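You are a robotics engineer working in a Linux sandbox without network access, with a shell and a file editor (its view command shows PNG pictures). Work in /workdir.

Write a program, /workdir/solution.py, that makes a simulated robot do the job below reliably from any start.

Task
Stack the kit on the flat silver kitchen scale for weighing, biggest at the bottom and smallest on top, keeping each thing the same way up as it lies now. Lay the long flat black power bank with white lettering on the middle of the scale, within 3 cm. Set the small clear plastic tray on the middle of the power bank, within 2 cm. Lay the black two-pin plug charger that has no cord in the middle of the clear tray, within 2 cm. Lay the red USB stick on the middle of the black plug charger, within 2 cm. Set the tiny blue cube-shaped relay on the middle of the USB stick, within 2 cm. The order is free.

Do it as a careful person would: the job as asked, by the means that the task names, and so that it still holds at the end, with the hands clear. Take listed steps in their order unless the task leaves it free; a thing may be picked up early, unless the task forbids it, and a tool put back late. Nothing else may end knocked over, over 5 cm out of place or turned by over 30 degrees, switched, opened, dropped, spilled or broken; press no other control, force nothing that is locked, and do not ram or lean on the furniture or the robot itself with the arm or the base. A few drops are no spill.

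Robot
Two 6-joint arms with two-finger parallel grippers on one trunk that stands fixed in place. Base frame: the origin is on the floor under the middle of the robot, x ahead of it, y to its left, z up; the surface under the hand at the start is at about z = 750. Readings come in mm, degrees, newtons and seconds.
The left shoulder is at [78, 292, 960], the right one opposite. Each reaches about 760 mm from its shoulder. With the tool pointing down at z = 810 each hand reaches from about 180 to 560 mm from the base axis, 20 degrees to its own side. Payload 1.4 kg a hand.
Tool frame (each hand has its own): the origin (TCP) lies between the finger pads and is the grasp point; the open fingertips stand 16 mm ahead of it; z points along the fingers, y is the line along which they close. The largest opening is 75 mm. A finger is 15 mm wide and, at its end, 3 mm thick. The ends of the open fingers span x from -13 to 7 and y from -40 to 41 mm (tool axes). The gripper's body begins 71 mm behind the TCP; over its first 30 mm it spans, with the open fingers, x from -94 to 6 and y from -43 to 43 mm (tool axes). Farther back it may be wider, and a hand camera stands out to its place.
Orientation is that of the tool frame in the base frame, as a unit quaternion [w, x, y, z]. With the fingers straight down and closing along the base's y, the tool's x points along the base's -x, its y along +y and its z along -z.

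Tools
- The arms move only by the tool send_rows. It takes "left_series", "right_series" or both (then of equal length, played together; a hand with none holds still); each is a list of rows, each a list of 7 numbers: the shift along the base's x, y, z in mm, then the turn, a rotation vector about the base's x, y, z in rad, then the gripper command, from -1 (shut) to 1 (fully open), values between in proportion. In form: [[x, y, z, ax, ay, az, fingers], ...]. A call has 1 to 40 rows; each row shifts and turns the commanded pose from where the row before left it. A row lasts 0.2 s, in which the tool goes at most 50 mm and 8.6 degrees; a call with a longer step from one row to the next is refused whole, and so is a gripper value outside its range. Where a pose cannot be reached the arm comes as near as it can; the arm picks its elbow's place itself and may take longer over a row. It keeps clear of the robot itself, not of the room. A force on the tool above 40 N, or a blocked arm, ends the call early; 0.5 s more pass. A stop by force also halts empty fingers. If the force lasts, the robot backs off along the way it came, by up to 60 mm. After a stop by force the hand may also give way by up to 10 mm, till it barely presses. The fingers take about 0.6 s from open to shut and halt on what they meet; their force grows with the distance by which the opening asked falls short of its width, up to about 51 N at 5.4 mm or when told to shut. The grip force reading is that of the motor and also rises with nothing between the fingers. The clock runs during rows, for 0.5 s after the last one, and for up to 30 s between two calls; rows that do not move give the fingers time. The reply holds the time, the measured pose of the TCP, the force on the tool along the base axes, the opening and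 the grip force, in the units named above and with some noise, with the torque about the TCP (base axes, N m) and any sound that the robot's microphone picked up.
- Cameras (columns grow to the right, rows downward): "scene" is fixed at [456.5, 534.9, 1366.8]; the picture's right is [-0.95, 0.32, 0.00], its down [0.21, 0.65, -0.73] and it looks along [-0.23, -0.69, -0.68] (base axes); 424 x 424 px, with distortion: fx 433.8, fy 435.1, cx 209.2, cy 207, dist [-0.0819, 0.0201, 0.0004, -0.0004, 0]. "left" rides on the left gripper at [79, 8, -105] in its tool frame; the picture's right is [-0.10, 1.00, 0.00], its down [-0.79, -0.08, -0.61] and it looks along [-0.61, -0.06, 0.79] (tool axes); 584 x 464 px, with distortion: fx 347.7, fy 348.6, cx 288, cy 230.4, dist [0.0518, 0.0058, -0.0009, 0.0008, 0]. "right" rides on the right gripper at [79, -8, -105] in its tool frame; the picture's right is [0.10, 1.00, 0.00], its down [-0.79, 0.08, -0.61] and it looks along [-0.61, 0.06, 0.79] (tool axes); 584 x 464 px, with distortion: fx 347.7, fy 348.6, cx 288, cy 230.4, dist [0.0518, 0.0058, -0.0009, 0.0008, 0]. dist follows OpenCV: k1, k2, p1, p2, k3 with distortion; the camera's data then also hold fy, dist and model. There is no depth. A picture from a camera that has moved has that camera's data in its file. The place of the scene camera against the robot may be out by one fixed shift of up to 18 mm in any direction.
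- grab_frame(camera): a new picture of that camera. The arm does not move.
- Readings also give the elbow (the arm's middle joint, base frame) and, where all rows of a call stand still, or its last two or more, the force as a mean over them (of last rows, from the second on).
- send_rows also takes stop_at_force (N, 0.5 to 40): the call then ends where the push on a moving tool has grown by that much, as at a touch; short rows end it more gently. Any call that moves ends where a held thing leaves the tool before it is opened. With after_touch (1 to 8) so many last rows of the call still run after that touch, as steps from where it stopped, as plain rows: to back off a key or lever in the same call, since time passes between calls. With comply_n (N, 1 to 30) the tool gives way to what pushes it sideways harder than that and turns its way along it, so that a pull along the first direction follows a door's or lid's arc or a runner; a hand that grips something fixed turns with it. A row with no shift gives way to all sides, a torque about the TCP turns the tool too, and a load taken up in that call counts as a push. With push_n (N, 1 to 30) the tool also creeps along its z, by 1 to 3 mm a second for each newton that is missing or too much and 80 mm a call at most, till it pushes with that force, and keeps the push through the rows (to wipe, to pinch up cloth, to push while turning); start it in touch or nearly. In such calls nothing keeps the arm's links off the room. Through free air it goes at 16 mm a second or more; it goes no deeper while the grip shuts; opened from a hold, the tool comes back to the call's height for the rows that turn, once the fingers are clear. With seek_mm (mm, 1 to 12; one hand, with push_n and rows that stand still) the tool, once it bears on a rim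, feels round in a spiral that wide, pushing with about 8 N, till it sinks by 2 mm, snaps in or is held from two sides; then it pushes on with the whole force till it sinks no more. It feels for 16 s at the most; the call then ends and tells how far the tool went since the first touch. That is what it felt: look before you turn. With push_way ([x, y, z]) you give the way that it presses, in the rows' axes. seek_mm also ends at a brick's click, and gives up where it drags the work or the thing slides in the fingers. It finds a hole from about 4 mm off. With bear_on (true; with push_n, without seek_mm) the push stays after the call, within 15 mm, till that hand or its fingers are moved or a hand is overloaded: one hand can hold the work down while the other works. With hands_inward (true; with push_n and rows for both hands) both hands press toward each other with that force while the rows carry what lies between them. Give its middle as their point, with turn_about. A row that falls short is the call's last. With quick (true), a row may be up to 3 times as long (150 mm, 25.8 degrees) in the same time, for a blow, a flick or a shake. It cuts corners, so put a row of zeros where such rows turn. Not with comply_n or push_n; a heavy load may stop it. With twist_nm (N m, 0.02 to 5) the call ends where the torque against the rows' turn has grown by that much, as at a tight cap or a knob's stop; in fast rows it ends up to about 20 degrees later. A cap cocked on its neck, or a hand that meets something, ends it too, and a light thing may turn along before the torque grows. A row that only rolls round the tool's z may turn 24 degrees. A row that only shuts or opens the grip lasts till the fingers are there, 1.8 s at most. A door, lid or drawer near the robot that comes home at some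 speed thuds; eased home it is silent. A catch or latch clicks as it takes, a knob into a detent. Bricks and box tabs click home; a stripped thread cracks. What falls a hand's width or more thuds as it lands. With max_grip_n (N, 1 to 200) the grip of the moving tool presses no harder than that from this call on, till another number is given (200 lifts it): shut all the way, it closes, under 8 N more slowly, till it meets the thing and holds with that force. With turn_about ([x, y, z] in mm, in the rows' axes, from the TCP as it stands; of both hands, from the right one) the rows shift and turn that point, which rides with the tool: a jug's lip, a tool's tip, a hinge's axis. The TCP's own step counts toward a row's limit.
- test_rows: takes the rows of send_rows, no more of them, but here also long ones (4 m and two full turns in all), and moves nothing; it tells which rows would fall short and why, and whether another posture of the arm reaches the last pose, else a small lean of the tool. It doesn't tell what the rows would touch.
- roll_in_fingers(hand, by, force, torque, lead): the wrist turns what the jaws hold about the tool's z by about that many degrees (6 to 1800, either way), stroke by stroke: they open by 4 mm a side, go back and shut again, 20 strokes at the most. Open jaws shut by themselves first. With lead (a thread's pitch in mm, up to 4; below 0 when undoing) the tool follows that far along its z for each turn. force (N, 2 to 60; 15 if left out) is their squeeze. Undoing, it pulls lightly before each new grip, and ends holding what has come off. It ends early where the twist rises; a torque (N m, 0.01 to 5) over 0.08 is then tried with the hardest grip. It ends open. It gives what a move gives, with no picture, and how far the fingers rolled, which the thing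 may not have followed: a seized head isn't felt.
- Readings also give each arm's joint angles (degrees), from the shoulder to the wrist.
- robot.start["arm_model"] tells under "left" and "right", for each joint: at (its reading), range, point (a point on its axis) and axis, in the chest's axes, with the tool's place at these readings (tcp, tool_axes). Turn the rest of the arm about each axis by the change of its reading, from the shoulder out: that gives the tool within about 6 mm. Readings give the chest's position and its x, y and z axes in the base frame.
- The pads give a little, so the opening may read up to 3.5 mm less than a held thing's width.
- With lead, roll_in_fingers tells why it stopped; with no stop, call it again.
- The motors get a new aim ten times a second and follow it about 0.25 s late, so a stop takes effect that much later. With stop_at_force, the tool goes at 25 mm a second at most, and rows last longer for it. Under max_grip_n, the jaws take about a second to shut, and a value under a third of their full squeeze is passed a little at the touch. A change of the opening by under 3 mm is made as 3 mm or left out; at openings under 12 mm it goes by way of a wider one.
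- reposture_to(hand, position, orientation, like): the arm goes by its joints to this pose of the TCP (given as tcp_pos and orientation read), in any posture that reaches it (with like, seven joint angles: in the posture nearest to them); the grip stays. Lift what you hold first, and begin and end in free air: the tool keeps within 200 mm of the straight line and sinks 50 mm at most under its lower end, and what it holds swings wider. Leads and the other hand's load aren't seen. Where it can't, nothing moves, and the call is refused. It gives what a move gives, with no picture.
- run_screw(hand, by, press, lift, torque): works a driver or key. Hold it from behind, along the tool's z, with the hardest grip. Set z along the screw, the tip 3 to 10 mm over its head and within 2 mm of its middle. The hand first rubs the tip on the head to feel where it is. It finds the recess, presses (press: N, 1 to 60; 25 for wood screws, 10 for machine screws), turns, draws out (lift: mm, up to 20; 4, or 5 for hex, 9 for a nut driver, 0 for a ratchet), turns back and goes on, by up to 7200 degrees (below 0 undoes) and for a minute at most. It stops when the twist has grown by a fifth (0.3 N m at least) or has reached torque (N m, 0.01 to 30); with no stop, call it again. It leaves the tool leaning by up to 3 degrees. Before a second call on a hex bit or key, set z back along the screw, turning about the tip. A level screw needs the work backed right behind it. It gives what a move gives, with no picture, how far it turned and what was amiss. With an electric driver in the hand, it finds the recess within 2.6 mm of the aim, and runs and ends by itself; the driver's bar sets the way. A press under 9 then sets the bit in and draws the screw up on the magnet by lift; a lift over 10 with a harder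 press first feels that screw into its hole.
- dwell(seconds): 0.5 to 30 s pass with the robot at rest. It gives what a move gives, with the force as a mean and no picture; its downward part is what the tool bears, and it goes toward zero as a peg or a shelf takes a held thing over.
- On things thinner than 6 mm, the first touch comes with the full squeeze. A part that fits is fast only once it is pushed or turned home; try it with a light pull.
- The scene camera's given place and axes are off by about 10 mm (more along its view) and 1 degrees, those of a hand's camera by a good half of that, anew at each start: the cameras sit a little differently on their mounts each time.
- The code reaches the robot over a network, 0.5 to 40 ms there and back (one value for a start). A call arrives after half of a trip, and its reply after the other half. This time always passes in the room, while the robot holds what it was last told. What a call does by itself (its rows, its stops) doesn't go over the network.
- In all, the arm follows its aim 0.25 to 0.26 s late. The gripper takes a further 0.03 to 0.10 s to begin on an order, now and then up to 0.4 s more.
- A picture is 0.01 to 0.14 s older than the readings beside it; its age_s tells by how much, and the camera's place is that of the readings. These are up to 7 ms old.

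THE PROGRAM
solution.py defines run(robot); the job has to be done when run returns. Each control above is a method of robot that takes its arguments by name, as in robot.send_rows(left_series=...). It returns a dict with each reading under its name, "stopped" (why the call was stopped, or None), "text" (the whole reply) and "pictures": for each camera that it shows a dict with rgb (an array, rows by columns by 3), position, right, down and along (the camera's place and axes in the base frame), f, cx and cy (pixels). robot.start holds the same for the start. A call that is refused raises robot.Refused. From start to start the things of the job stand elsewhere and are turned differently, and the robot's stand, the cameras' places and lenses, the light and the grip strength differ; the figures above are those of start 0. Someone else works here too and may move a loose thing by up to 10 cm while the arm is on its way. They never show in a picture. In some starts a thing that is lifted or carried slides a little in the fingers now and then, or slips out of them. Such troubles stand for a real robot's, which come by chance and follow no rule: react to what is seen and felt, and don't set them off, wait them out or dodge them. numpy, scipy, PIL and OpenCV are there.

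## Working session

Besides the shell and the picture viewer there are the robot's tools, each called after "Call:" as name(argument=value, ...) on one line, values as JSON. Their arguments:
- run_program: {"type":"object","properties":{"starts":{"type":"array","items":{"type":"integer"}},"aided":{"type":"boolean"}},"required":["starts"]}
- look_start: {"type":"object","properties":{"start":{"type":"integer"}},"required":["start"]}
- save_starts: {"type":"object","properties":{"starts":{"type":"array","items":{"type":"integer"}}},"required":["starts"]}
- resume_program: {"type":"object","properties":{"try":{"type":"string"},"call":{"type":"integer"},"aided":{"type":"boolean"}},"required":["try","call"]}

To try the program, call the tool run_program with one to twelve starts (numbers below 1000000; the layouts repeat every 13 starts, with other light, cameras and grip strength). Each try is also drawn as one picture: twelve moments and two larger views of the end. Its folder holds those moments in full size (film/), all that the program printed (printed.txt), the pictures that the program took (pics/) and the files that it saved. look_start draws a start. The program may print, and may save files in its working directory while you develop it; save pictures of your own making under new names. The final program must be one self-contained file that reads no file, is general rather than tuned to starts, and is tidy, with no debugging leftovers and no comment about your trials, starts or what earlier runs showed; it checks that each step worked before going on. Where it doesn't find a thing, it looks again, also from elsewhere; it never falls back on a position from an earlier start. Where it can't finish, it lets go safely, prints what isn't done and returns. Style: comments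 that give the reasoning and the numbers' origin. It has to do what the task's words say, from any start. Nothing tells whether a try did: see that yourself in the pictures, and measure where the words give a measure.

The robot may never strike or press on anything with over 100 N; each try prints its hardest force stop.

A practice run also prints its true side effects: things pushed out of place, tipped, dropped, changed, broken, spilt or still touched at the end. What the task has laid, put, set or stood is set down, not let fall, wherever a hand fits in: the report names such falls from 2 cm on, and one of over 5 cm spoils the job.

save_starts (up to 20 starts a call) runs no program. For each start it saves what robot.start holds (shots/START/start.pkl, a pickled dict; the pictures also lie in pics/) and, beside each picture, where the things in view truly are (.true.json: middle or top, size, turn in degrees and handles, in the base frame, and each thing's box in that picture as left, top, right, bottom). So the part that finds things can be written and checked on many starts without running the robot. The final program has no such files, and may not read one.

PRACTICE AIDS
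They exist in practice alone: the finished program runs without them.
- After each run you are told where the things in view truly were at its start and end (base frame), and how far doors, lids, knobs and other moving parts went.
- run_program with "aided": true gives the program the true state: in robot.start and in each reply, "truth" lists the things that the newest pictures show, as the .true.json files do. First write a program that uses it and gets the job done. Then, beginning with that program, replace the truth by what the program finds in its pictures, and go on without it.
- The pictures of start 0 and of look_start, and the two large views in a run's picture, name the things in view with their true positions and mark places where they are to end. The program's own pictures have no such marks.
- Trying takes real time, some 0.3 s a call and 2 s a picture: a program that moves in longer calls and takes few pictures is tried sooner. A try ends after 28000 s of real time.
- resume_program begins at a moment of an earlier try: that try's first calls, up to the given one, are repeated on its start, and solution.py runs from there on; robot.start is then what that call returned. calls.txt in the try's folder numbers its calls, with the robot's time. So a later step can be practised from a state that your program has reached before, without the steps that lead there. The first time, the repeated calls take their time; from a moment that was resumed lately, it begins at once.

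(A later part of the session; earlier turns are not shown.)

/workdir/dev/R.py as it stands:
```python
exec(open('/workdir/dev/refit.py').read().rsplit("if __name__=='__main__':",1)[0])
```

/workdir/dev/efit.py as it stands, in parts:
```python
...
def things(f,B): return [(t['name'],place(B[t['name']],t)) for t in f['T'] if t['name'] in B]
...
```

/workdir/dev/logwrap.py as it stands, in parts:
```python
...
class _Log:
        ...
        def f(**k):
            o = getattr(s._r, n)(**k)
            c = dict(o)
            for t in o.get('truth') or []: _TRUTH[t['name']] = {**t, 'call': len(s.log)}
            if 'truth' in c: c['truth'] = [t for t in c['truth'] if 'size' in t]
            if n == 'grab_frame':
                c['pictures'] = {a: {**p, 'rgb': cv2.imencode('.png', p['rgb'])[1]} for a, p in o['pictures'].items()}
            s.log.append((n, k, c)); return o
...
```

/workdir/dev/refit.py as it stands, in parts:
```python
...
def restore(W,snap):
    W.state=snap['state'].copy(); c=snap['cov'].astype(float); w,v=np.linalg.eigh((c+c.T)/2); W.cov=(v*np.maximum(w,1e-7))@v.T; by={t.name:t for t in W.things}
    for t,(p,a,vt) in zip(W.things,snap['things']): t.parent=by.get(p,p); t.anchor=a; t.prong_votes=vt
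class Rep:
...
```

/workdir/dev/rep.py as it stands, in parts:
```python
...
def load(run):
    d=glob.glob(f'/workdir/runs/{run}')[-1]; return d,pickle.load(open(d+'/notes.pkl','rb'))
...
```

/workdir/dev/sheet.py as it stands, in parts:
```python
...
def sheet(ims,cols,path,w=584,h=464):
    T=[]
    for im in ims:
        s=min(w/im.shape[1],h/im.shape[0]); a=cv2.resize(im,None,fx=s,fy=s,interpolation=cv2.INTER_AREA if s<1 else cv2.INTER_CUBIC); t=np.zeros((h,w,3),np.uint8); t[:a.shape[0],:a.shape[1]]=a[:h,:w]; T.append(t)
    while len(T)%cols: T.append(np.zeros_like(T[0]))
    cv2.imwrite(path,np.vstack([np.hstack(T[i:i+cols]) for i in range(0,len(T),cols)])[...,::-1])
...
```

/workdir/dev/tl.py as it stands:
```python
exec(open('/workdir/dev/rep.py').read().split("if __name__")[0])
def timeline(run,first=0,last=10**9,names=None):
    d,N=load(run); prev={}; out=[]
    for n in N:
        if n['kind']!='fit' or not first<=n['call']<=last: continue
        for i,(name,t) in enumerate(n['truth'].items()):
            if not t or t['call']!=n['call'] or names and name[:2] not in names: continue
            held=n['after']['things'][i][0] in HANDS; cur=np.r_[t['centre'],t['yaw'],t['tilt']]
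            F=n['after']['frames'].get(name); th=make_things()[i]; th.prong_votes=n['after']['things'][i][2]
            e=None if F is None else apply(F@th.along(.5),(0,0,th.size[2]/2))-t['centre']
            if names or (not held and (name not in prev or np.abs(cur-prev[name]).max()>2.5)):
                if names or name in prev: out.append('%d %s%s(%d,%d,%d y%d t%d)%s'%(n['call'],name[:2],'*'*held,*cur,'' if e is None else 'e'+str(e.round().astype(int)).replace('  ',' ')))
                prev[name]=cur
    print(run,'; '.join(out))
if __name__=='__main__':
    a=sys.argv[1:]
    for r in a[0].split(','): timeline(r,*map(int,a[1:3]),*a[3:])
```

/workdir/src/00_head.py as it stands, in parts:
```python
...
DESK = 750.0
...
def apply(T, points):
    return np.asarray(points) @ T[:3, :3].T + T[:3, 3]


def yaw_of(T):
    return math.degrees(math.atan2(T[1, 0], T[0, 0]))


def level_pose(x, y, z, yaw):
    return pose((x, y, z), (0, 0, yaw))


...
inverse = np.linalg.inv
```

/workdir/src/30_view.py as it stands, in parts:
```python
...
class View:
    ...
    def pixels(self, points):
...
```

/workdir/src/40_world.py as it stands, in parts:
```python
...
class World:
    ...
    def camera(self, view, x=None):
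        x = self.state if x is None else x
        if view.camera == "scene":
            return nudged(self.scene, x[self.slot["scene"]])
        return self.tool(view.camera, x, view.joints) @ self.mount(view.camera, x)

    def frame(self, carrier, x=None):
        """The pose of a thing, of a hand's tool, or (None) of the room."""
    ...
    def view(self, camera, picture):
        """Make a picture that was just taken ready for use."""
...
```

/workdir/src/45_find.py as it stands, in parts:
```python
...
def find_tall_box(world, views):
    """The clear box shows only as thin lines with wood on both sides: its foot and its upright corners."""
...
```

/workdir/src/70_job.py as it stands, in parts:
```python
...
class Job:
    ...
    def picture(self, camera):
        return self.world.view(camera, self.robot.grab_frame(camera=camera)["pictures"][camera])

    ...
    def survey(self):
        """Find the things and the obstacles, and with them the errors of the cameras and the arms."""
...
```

```bash
cd /workdir && export OMP_NUM_THREADS=1 && python dev/rep.py 014_start2 | grep "PLAN re" | cut -c1-700; python dev/tl.py 014_start2 230 480 re | cut -c1-2500; python dev/rep.py 014_start6 | grep "PLAN US" | cut -c1-500; python dev/tl.py 014_start6 190 480 US
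```

```text
222 PLAN re l t-6 l30 ->(390,0) w29.0 [226 re7/9] w29.0 s6:0.5 [235 re6/7] s1:1.0 [238 re2/8] MOVED-re [238 re6/9] s4:0.6 w17.8 [245 re8/4] || MOVED-re [247 po6/4 cl5/4 re8/4] s0:0.6 [249 po6/3 re8/4] s7:1.2 [258 po6/2 re8/4] s4:4.7 s8:2.8 [272 re8/4] s2:1.2 [276 re8/4] s4:4.6 s8:0.4 [290 re8/4] s0:1.1 [292 re8/4] s4:4.4 TROUBLE(296 the relay does not go down onto its place) [298 cl6/2 pl6/2 re8/4] s5:1.2 [305 re8/4] s1:1.2 [308 re8/4] s4:4.5 s8:1.9 [322 re8/4] s3:0.8 [327 re8/4] s4:5.0 s8:1.6 [341 re8/4] s1:0.7 [344 re8/4] s4:4.5 TROUBLE(348 the relay does not go down onto its place) [350 cl6/2 re8/4] s1:0.9 [353 re8/4] s0:0.8 [355 re8/4] s4:4.5 s7:0.6 [368 re9/4] s2:0.5 [372 re8/4] s4:4.2 
440 PLAN re r t0 l0 ->US(439,-154) [443 re9/9] w29.0 s1:1.0 [447 re9/9] s0:1.3 [449 re9/9] s2:0.6 w15.0 [454 re9/3] || [456 po6/8 re9/3] s1:0.6 [459 cl6/8 re9/3] s1:0.6 [462 cl6/8 re9/3] s4:0.9 w26.2 w74.9 [470 cl6/9 re9/9] END 471 cpu134
014_start2 235 re(427,424,758 y-88 t0)e[-2 6 -1]; 238 re(436,427,758 y-87 t0)e[-11  3 -1]; 238 re(436,427,758 y-87 t0)e[-3 8 -1]; 245 re*(440,428,780 y-87 t15)e[-4 10 1]; 247 re*(391,-5,784 y-134 t2)e[-2 4 3]; 249 re*(393,-4,762 y-134 t5)e[-3 3 3]; 258 re*(394,-5,759 y-134 t6)e[-3 4 3]; 272 re*(389,-2,760 y-135 t5)e[-1 4 3]; 276 re*(391,-5,759 y-135 t5)e[-2 5 3]; 290 re*(391,-4,761 y-135 t5)e[-2 4 4]; 292 re*(392,-4,759 y-135 t5)e[-2 4 3]; 298 re*(391,-5,773 y-135 t5)e[-2 4 4]; 305 re*(392,-4,761 y-135 t5)e[-2 5 3]; 308 re*(393,-5,759 y-135 t5)e[-2 5 3]; 322 re*(390,-3,761 y-135 t5)e[-1 4 3]; 327 re*(391,-6,759 y-135 t5)e[-1 5 3]; 341 re*(391,-4,760 y-135 t5)e[-2 5 4]; 344 re*(392,-4,759 y-135 t5)e[-2 4 3]; 350 re*(390,-4,771 y-135 t4)e[-2 5 4]; 353 re*(392,-5,761 y-135 t4)e[-2 5 3]; 355 re*(392,-5,759 y-135 t4)e[-2 4 3]; 368 re*(391,-4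,761 y-135 t4)e[-2 4 3]; 372 re*(391,-5,759 y-135 t4)e[-1 5 2]; 386 re*(391,-4,761 y-135 t4)e[-2 5 3]; 389 re*(392,-5,759 y-135 t4)e[-1 4 2]; 395 re*(390,-2,775 y-135 t4)e[-2 5 3]; 398 re*(392,-5,762 y-135 t3)e[-2 5 2]; 400 re*(392,-5,759 y-134 t4)e[-2 5 2]; 413 re*(392,-4,761 y-134 t3)e[-2 4 3]; 417 re*(391,-5,759 y-134 t3)e[-1 5 2]; 429 re*(391,-4,762 y-134 t3)e[-2 5 2]; 432 re*(391,-4,758 y-134 t3)e[-1 5 3]; 440 re(392,-6,758 y-134 t0)e[-2 4 0]; 440 re(392,-6,758 y-134 t0)e[-2 4 0]; 443 re(392,-6,758 y-134 t0)e[-2 3 -1]; 447 re(392,-6,758 y-134 t0)e[-2 3 -1]; 449 re(392,-6,758 y-134 t0)e[-2 3 -1]; 454 re*(390,-6,777 y-134 t1)e[-2 2 1]; 456 re*(441,-157,853 y-131 t1)e[-4 1 0]; 459 re*(444,-156,837 y-129 t0)e[-4 1 0]; 462 re*(445,-155,831 y-129 t0)e[-4 1 0]; 470 re(446,-155,829 y-129 t0)e[-5 1 0]
200 PLAN US l t-12 l18 ->(410,0) w32.2 [204 US9/8] w32.2 s1:0.9 [208 US9/9] s1:0.9 [211 US8/9] s3:0.8 TROUBLE(215 the left arm stopped: stopped in row 1 (left hand): the held thing left the tool; the commanded pose is now the measured one) TROUBLE(215 the left arm stopped: stopped in row 1 (left hand): the held thing left the tool; the commanded pose is now the measured one) w32.0 
217 PLAN US l t-12 l18 ->(410,0) w32.0 [220 US1/8] adopt-US TROUBLE(220 the USB stick lies otherwise than was planned for) TROUBLE(220 no move brings the USB stick nearer to its place) TROUBLE(220 no move brings the USB stick nearer to its place) TROUBLE(220 no move brings the USB stick nearer to its place) TROUBLE(220 no move brings the USB stick nearer to its place) TROUBLE(220 no move brings the USB stick nearer to its place) TROUBLE(220 no move brings the USB stick nearer to its place) TROUB
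014_start6 190 US(454,345,754 y-90 t0)e[-4 6 0]; 192 US(454,345,754 y-90 t0)e[-4 6 0]; 200 US(454,345,754 y-90 t0)e[-3 6 0]; 200 US(454,345,754 y-90 t0)e[-3 6 0]; 204 US(454,345,754 y-90 t0)e[-3 6 0]; 208 US(454,345,754 y-90 t0)e[-3 6 0]; 211 US(454,345,754 y-90 t0)e[-3 6 0]; 220 US(469,347,754 y-89 t0)e[-18  4  0]
```

```bash
cd /workdir && export OMP_NUM_THREADS=1 && python dev/rep.py p 014_start2 "[226,235,238,245]" "cols=4,w=400"; cp view/s.png view/a.png; python dev/rep.py p 014_start6 "[204,208,211,220]" "cols=4,w=400"; python - <<'E'
import cv2,numpy as np
a=cv2.imread('/workdir/view/a.png'); b=cv2.imread('/workdir/view/s.png'); cv2.imwrite('/workdir/view/s.png',np.vstack([a,b]))
exec(open('/workdir/dev/rep.py').read().split("if __name__")[0])
for r in ('014_start2','014_start4','014_start6','014_start21','014_start25','014_start1'):
    d,N=load(r); L=pickle.load(open(d+'/log.pkl','rb')); p=[n for n in N if n['kind']=='plan'][-1]; f=[n for n in N if n['kind']=='fit' and n['call']<=p['call']][-1]
    t=[t for _,_,o in L for t in o.get('truth') or [] if t['name']=='wide clear box']
    print(r,(p['box'][:2,3]-t[0]['centre'][:2]).round(1),round(yaw_of(p['box']),1),'scale err',(f['after']['frames']['kitchen scale'][:2,3]-f['truth']['kitchen scale']['centre'][:2]).round(1))
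E
```

```text
014_start2 [-2.5  5.2] 2.6 scale err [-3.4  2.2]
014_start4 [ 1.2 -2.9] 1.1 scale err [-7.9 -9.4]
014_start6 [-21.9  15.9] 11.2 scale err [-5.2  3.8]
014_start21 [-2.5  6.5] 2.6 scale err [ 0.3 -0.3]
014_start25 [2.5 4. ] 0.8 scale err [-3.7 -1. ]
014_start1 [1.9 5.9] -0.8 scale err [ 1.3 -2.1]
```

View /workdir/view/s.png

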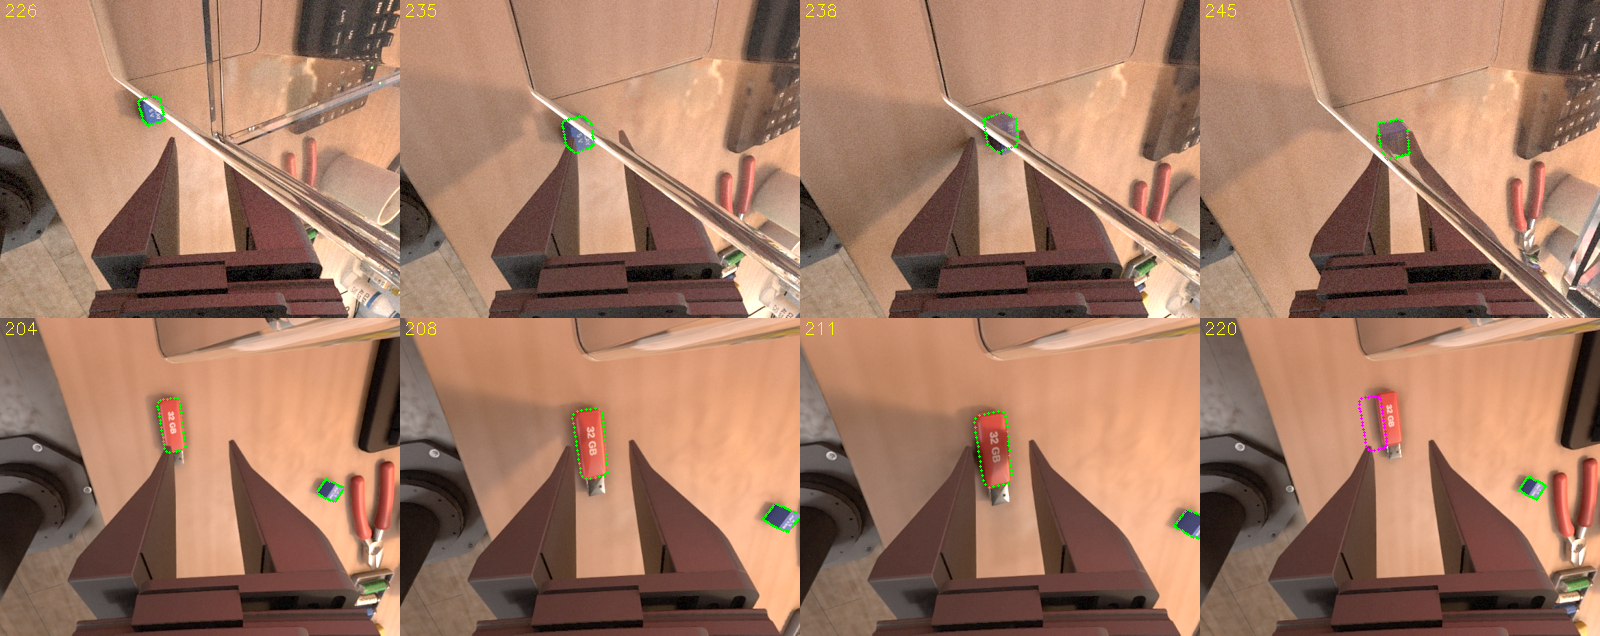

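```bash
cd /workdir && export OMP_NUM_THREADS=1 && cat > dev/boxdata.py <<'E'
"""Collects the tour pictures of logged tries with the filter state after the survey."""
exec(open('/workdir/dev/R.py').read())
def tourviews(run):
    R=Rep(run); W=R.W; first=[n for n in R.N if n['kind']=='plan'][0]['call']; calls=[c for c in sorted(R.F) if 0<c<=first]; V=[]
    last=[n for n in R.N if n['kind']=='fit' and n['call']<=first][-1]
    for c in calls:
        f=R.F[c]; o=[o for k,_,o in R.L[:c] if k in('send_rows','start')][-1]
        for a in R.arms.values(): a.reply=o
        restore(W,last['after']); V.append(W.view(f['cam'],f['p']))
    restore(W,last['after'])
    t=[t for _,_,o in R.L for t in o.get('truth') or [] if t['name']=='wide clear box'][0]
    th=last['truth']['relay']; off=W.frame(W.things[5])[:2,3]-th['centre'][:2] if W.things[5].anchor is not None else np.zeros(2)
    return W,V,level_pose(*(np.array(t['centre'][:2])+off),DESK,t['yaw']+90)
RUNS=[os.path.basename(os.path.dirname(p)) for p in sorted(glob.glob('/workdir/runs/0*/notes.pkl'))]
if __name__=='__main__':
    for run in sys.argv[1].split(',') if len(sys.argv)>1 else RUNS:
        W,V,B=tourviews(run); t=time.time(); T,s=find_tall_box(W,V[:5]); print(run,(T-B)[:2,3].round(),round(yaw_of(T)-yaw_of(B),1),'%.2f %.0fs'%(s,time.time()-t),B[:2,3].round())
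E
python dev/boxdata.py; cat > /tmp/a.py <<'E'
exec(open('/workdir/dev/boxdata.py').read().rsplit("if __name__",1)[0])
ims=[]
for run in ('014_start6','014_start2'):
    W,V,B=tourviews(run)
    for v in (V[1],V[3],V[4]):
        rgb=v.picture['rgb']; im=(255*np.clip(rgb/np.percentile(rgb,99),0,1)**.7).astype(np.uint8).copy()
        for z in (0,200):
            for u in v.pixels(apply(inverse(W.camera(v))@B,[(x*75,y*131,z) for x in(1,-1) for y in (1,-1)])): cv2.circle(im,tuple(np.clip(u,-999,999).astype(int).tolist()),3,(0,255,0) if z else (0,255,255),-1)
        ims.append(im)
sheet(ims,3,'/workdir/view/s.png',584,464)
E
python /tmp/a.py
```

```text
Traceback (most recent call last):
  File "/workdir/dev/boxdata.py", line 17, in <module>
    W,V,B=tourviews(run); t=time.time(); T,s=find_tall_box(W,V[:5]); print(run,(T-B)[:2,3].round(),round(yaw_of(T)-yaw_of(B),1),'%.2f %.0fs'%(s,time.time()-t),B[:2,3].round())
          ~~~~~~~~~^^^^^
  File "/workdir/dev/boxdata.py", line 4, in tourviews
    R=Rep(run); W=R.W; first=[n for n in R.N if n['kind']=='plan'][0]['call']; calls=[c for c in sorted(R.F) if 0<c<=first]; V=[]
                                         ^^^
TypeError: 'NoneType' object is not iterable
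```

View /workdir/view/s.png

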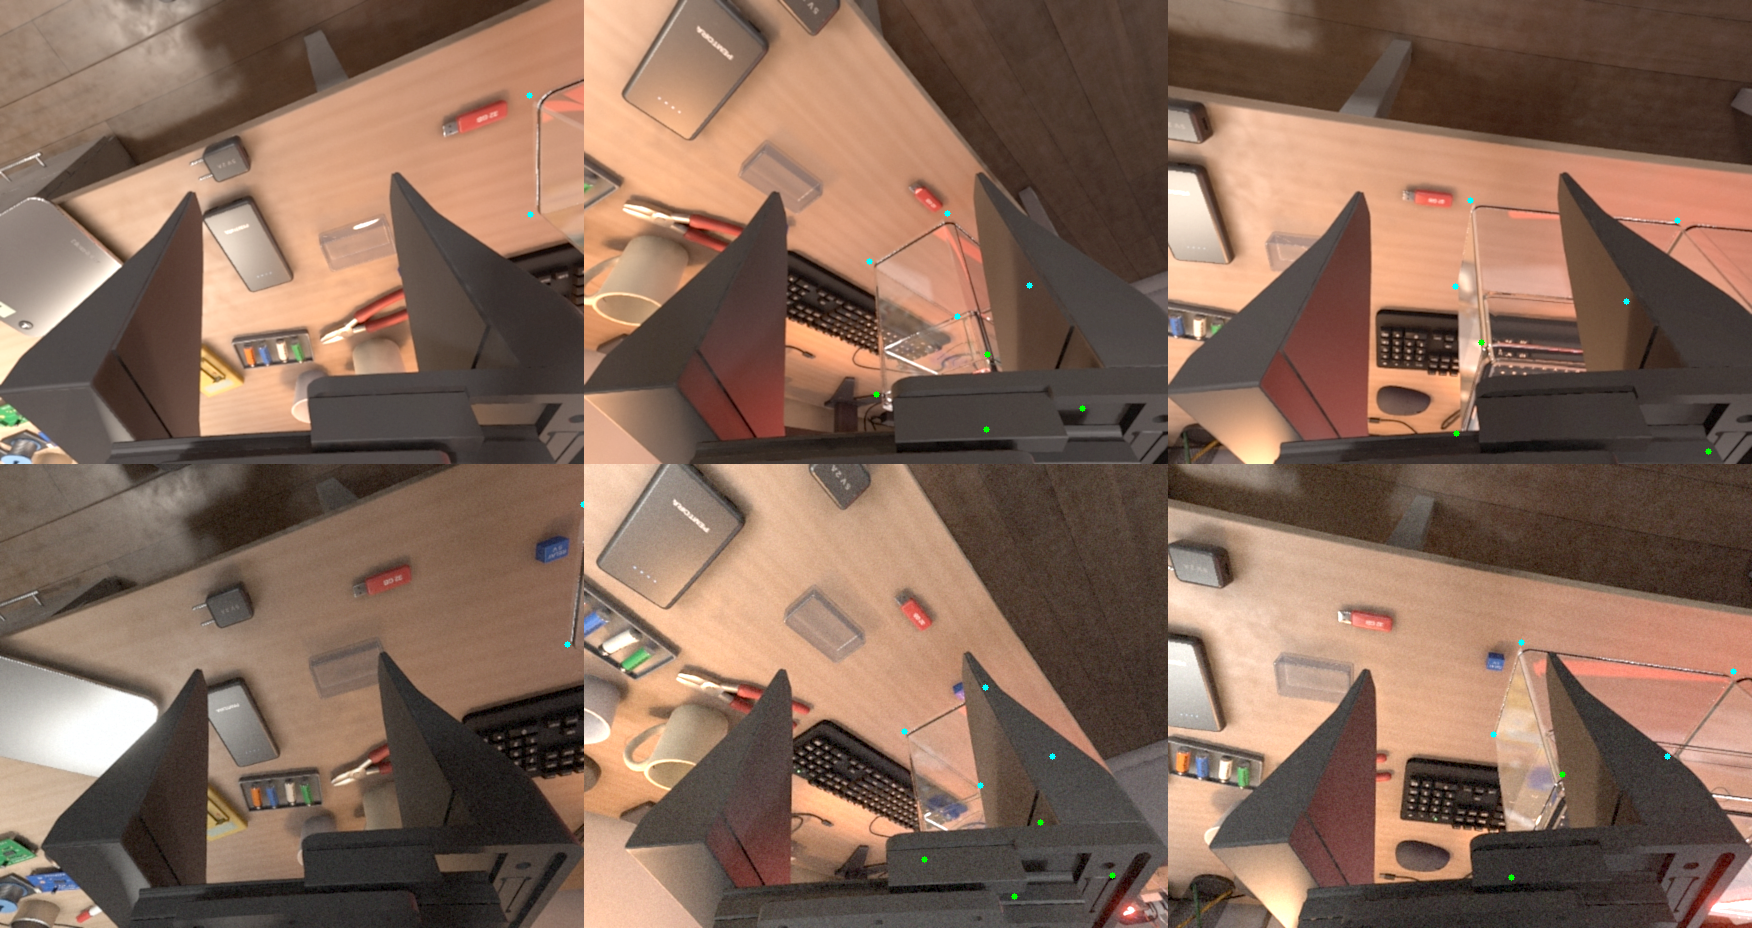

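```bash
cd /workdir && export OMP_NUM_THREADS=1 && sed -i "s#^RUNS=.*#RUNS=[os.path.basename(os.path.dirname(p)) for p in sorted(glob.glob('/workdir/runs/0*/notes.pkl')) if os.path.getsize(p)>1e5]#" dev/boxdata.py && python dev/boxdata.py; ls runs/006_start15; cat dev/t10.py | head -30
```

```text
007_start21 [-3.  6.] 1.6 1.48 2s [373. 482.]
007_start25 [2. 1.] -0.6 1.59 2s [424. 384.]
007_start26 [-5.  2.] 1.3 1.65 2s [417. 483.]
010_start2 [1. 2.] 1.3 1.29 1s [471. 584.]
010_start21 [-3.  5.] 2.0 1.51 2s [375. 482.]
010_start25 [2. 1.] -0.6 1.59 2s [426. 384.]
010_start26 [-4.  2.] 0.9 1.65 2s [419. 482.]
010_start4 [1. 1.] 0.5 1.01 2s [421. 528.]
010_start6 [-16.  13.] 9.9 1.49 2s [522. 534.]
014_start1 [-0.  4.] -2.1 1.25 2s [377. 583.]
014_start2 [2. 0.] 1.6 1.30 2s [470. 586.]
014_start21 [-2.  6.] 1.6 1.52 3s [375. 482.]
014_start25 [2. 1.] -0.2 1.60 3s [425. 384.]
014_start4 [1. 1.] 0.1 0.99 2s [425. 527.]
014_start6 [-18.  12.] 9.9 1.49 2s [521. 534.]
calls.txt
film
film.png
log.pkl
notes.pkl
pics
printed.txt
solution.py
from efit import *
import glob
F=frames(sorted(glob.glob('../runs/*_start1/log.pkl'))[-1]); _,th,_=pickle.load(open('cal2.pkl','rb'))
G=[f for f in F if f['cam']!='scene']; o=[]
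for i,f in enumerate(G):
    a=(255*(f['p']['rgb']/255.)**.45).astype(np.uint8)
    if i<4:
        R=quat(f['read']['left_orientation']); t=np.array(f['read']['left_tcp_pos'])
        if i in(0,3): g=np.array([[x,0,z] for x in range(-150,151,25) for z in range(-275,26,25)])
        else: g=np.array([[-44,y,z] for y in range(-100,101,25) for z in range(-275,26,25)])
        a=a.copy()
        for u,x in zip(proj(f['p'],camR(f['p']),np.array(f['p']['position']),g@R.T+t),g): cv2.circle(a,(int(u[0]),int(u[1])),1,(255,0,0) if (x[2]==0 or x[0]==0==i%3 or (x[1]==0 and i%3)) else (0,255,0),-1)
    o.append(a[::-1,::-1])
cv2.imwrite('../view/a.png',np.vstack([np.hstack([o[0],o[1],o[2]]),np.hstack([o[4],o[5],o[6]])])[:,:,::-1])
```

```bash
cd /workdir; ls; wc -l src/*.py; cat src/00_head.py src/10_kin.py src/20_things.py
```

```text
build.sh
dev
pics
runs
shots
solution.py
src
start0
view
   82 src/00_head.py
   58 src/10_kin.py
   86 src/20_things.py
  133 src/30_view.py
  335 src/40_world.py
  162 src/45_find.py
  103 src/50_arm.py
  270 src/60_plan.py
  302 src/70_job.py
 1531 total
"""Stack the kit on the kitchen scale: power bank, clear tray, charger, USB stick, relay.

The arms' readings are off by millimetres and degrees, so the program fits the outlines of the
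things, and of its own fingers, in every picture. One filter holds the things' places together
with the errors of both arms and of all cameras. Things are stacked from the bottom up. What no
single arm can bring to the scale is passed on by way of a free spot on the desk.

Lengths are in mm. Angles are in degrees unless they are rotation vectors. Poses are 4 x 4 matrices.
"""
import functools
import itertools
import math
from dataclasses import dataclass

import cv2
import numpy as np

DESK = 750.0
HANDS = ("left", "right")


class Trouble(Exception):
    """A step did not work; the text says which."""


# ---------------------------------------------------------------- poses

def pose(shift=(0, 0, 0), turn=(0, 0, 0)):
    """The pose with this place and this rotation vector (degrees)."""
    T = np.eye(4)
    T[:3, :3] = cv2.Rodrigues(np.radians(np.asarray(turn, float)))[0]
    T[:3, 3] = shift
    return T


def turn_between(A, B):
    """The rotation vector (degrees, outer axes) that turns pose A to pose B."""
    return np.degrees(cv2.Rodrigues(B[:3, :3] @ A[:3, :3].T)[0].ravel())


def nudged(T, change):
    """T turned about its own origin by change[:3] and shifted by change[3:], in the outer axes."""
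    out = pose(turn=change[:3]) @ T
    out[:3, 3] = T[:3, 3] + change[3:]
    return out


def difference(A, B):
    """The change that nudges pose A to pose B."""
    return np.r_[turn_between(A, B), (B - A)[:3, 3]]


def shifted(T, shift):
    return pose(shift) @ T


def raised(T, height):
    return shifted(T, (0, 0, height))


def apply(T, points):
    return np.asarray(points) @ T[:3, :3].T + T[:3, 3]


def yaw_of(T):
    return math.degrees(math.atan2(T[1, 0], T[0, 0]))


def level_pose(x, y, z, yaw):
    return pose((x, y, z), (0, 0, yaw))


def hand_turn(yaw, tilt=0.0, lean=0.0):
    """Fingers down with the camera behind them, looking along yaw. A tilt swings the fingertips
    forward, away from the camera; a lean swings them to the left."""
    return (pose(turn=(0, 0, yaw)) @ pose(turn=(lean, 0, 0)) @ pose(turn=(0, -tilt, 0))
            @ np.diag([-1.0, 1.0, -1.0, 1.0]))


inverse = np.linalg.inv


# ---------------------------------------------------------------- the arms' geometry

# From robot.start["arm_model"]: each of the six joints as its place in the link before it and its
# axis. Angles count from an arm that stands straight up, alike for both arms.
ARM_FOOT = {"left": (60.0, 300.0, 960.0), "right": (60.0, -300.0, 960.0)}
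LINKS = (((0, 0, 0), 2), ((20, 0, 0), 1), ((0, 0, 264), 1), ((-60, 0, 245), 1), ((0, 0, 74), 0),
         ((0, 0, 0), 2))
WRIST_TO_TCP = (43.6, 0.0, 166.4)
# The joints' ranges, less a few degrees for corrections. The elbow is straight at 13.8 degrees.
JOINT_LOW = np.array([-120, -80, 30, -84, -80, -114])
JOINT_HIGH = np.array([120, 112, 168, 84, 80, 114])


def link_poses(hand, joints):
    """The poses of the six joints and, last, of the tool."""
    T, out = pose(ARM_FOOT[hand]), []
    for (shift, axis), angle in zip(LINKS, joints):
        T = T @ pose(shift, np.eye(3)[axis] * angle)
        out.append(T)
    return out + [T @ pose(WRIST_TO_TCP)]


def joints_for(hand, T):
    """The joint angles for a tool pose, elbow up. Beyond reach, the elbow comes out straight."""
    wrist = T[:3, 3] - T[:3, :3] @ WRIST_TO_TCP - ARM_FOOT[hand]
    swing = math.atan2(wrist[1], wrist[0])
    outward = np.array([math.cos(swing), math.sin(swing), 0.0])
    across = np.array([-outward[1], outward[0], 0.0])
    x_axis, y_axis, z_axis = T[:3, :3].T
    pitch = math.atan2(z_axis @ outward, z_axis[2]) % (2 * math.pi)
    upper, fore, crank = 264.0, math.hypot(60, 245), math.atan2(60, 245)
    far = wrist @ outward - 20 - 74 * math.sin(pitch)
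    high = wrist[2] - 74 * math.cos(pitch)
    bend = math.acos(np.clip((far ** 2 + high ** 2 - upper ** 2 - fore ** 2) / (2 * upper * fore), -1, 1))
    shoulder = math.atan2(far, high) - math.atan2(fore * math.sin(bend), upper + fore * math.cos(bend))
    hinge = outward * math.cos(pitch) - np.array([0, 0, math.sin(pitch)])
    return np.degrees([swing, shoulder, bend + crank, pitch - shoulder - bend - crank,
                       -math.asin(z_axis @ across), math.atan2(-(y_axis @ hinge), x_axis @ hinge)])


@functools.lru_cache(64)
def hand_levers(hand, joints):
    """The lever (m) with which the hand's weight turns each joint."""
    *links, tool = link_poses(hand, joints)
    middle = apply(tool, (-30, 0, -100))
    return np.array([np.cross(middle - T[:3, 3], (0, 0, -0.001)) @ T[:3, axis] for T, (_, axis) in zip(links, LINKS)])


def within_range(joints, slack):
    return bool(np.all((joints >= JOINT_LOW - slack) & (joints <= JOINT_HIGH + slack)))


def read_pose(reply, hand):
    w, *v = reply[hand + "_orientation"]
    size = np.linalg.norm(v)
    return pose(reply[hand + "_tcp_pos"], np.array(v) / size * math.degrees(2 * math.atan2(size, w)))


# ---------------------------------------------------------------- the things

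def rounded_box(half_length, half_width, low, high, corner, edge):
    """Points on a box whose upright corners and level edges are rounded with these two radii."""
    points = []
    for middle, up in ((low + edge, -1), (high - edge, 1)):
        for rise, around, x, y in itertools.product(np.radians([0, 30, 60, 90]), np.radians(range(0, 91, 18)),
                                                    (1, -1), (1, -1)):
            radius = corner - edge + edge * math.cos(rise)
            points.append((x * (half_length - corner + radius * math.cos(around)),
                           y * (half_width - corner + radius * math.sin(around)),
                           middle + up * edge * math.sin(rise)))
    return np.array(points)


@dataclass(eq=False)
class Thing:
    """A thing's frame has its origin under the middle of its body, x along its length and z up."""
    name: str
    size: tuple             # length, width and height of the body, without pins or plug
    shape: tuple            # the rounded box that makes its outline in a picture
    shade: tuple            # weights of red, green and blue whose sum drops from inside the outline to outside
    tone: tuple             # its log brightness, redness and blueness against the wood beside it
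    tone_spread: tuple
    deck: float             # the height at which it carries the next thing
    tolerance: float = 20   # how far from the middle of its support the task lets it lie
    grip_yaws: tuple = (0, 180)   # 0 and 180 close the fingers across it, 90 and 270 along it
    tip_height: float = 2   # of the fingertips over its underside
    force: float = 15       # N, of the grip
    clear: bool = False
    prong_length: float = 0
    prongs: tuple = ()      # (y, z) of a line on a pin or the plug, and y of the bare desk on either side of it
    prong_votes: float = 0  # above zero where the pictures show the prongs at its +x end
    parent: object = None   # what carries it: another thing, a hand's name, or None for the desk
    anchor: object = None   # its pose on the parent, before the filter's correction; None while it is lost
    last: object = None     # its pose when it was lost

    def __post_init__(self):
        self.body = rounded_box(*self.shape)
        self.low, self.high = self.body.min(0), self.body.max(0)

    def along(self, share):
        """The pose on its underside that lies this share of the prongs' length from the middle, toward them."""
        return pose((share * math.copysign(self.prong_length, self.prong_votes), 0, 0))


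def rests_on(thing):
    """The things under it."""
    return [thing.parent, *rests_on(thing.parent)] if isinstance(thing.parent, Thing) else []


def make_things():
    """The scale and the kit in the order of the stack. Sizes and colours are measured in pictures."""
    return [
        Thing("kitchen scale", (220, 170, 18), (109.3, 84.1, 11.5, 18, 19, 1),
              None, (0, -0.18, 0.2), (2, 0.12, 0.12), deck=18),
        Thing("power bank", (140, 68, 16), (69.8, 33.8, 0, 15.9, 8, 5),
              (-1, 0, 0.35), (-0.65, -0.12, 0.14), (0.5, 0.13, 0.11), deck=16, tolerance=30, force=45),
        Thing("clear tray", (85, 50, 24), (42.3, 24.8, 0, 24, 5, 0.5),
              (-0.6, 0, 1), (-0.18, -0.07, 0.12), (0.18, 0.06, 0.06), deck=4, tip_height=4, force=12, clear=True),
        # The tray leaves the fingers no room beside the charger, so they take it by its ends, over the pins.
        Thing("plug charger", (43, 36, 24), (21.3, 17.7, 0, 23.5, 6, 3.4),
              (-1, 0, 0.35), (-0.7, -0.1, 0.12), (0.5, 0.13, 0.11), deck=24, grip_yaws=(90, 270), tip_height=15,
              force=25, prong_length=19, prongs=((9.7, 12, 3, 16), (-9.7, 12, -3, -16))),
        Thing("USB stick", (45, 18, 9), (22.2, 9.1, 0, 9.1, 3.9, 3.6),
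              (0.4, -1, 0), (-0.25, 0.6, 0.11), (0.5, 0.28, 0.12), deck=9, tip_height=1.5,
              prong_length=13, prongs=((3, 6.8, -15, 15), (-3, 6.8, -15, 15))),
        Thing("relay", (19, 15.5, 15), (9.4, 7.7, 0, 15, 0.3, 0.3),
              (-1, 0, 0.8), (-0.3, -0.48, 0.66), (0.55, 0.25, 0.28), deck=15, grip_yaws=(0, 90, 180, 270),
              tip_height=3, force=12),
    ]


# The tall clear box that stands on the left of the desk, with its lid: depth, width, height.
TALL_BOX = (150, 262, 212)

# A finger's outline as the hand's camera sees it, in tool axes with y counted from the pad (measured):
# root, knee, outer and inner corner of the tip, the tip's far corner, and the far edge's upper end.
FINGER = np.array([(10.3, 22.5, -53.6), (9.55, 6.66, -13.7), (8.35, 2.58, 15.1), (7.13, 0.2, 15.9),
                   (-4.34, -0.06, 14.6), (-48.3, 1.2, -38.2)])


def finger(width, side):
    return (FINGER + (0, width / 2, 0)) * (1, side, 1)
```

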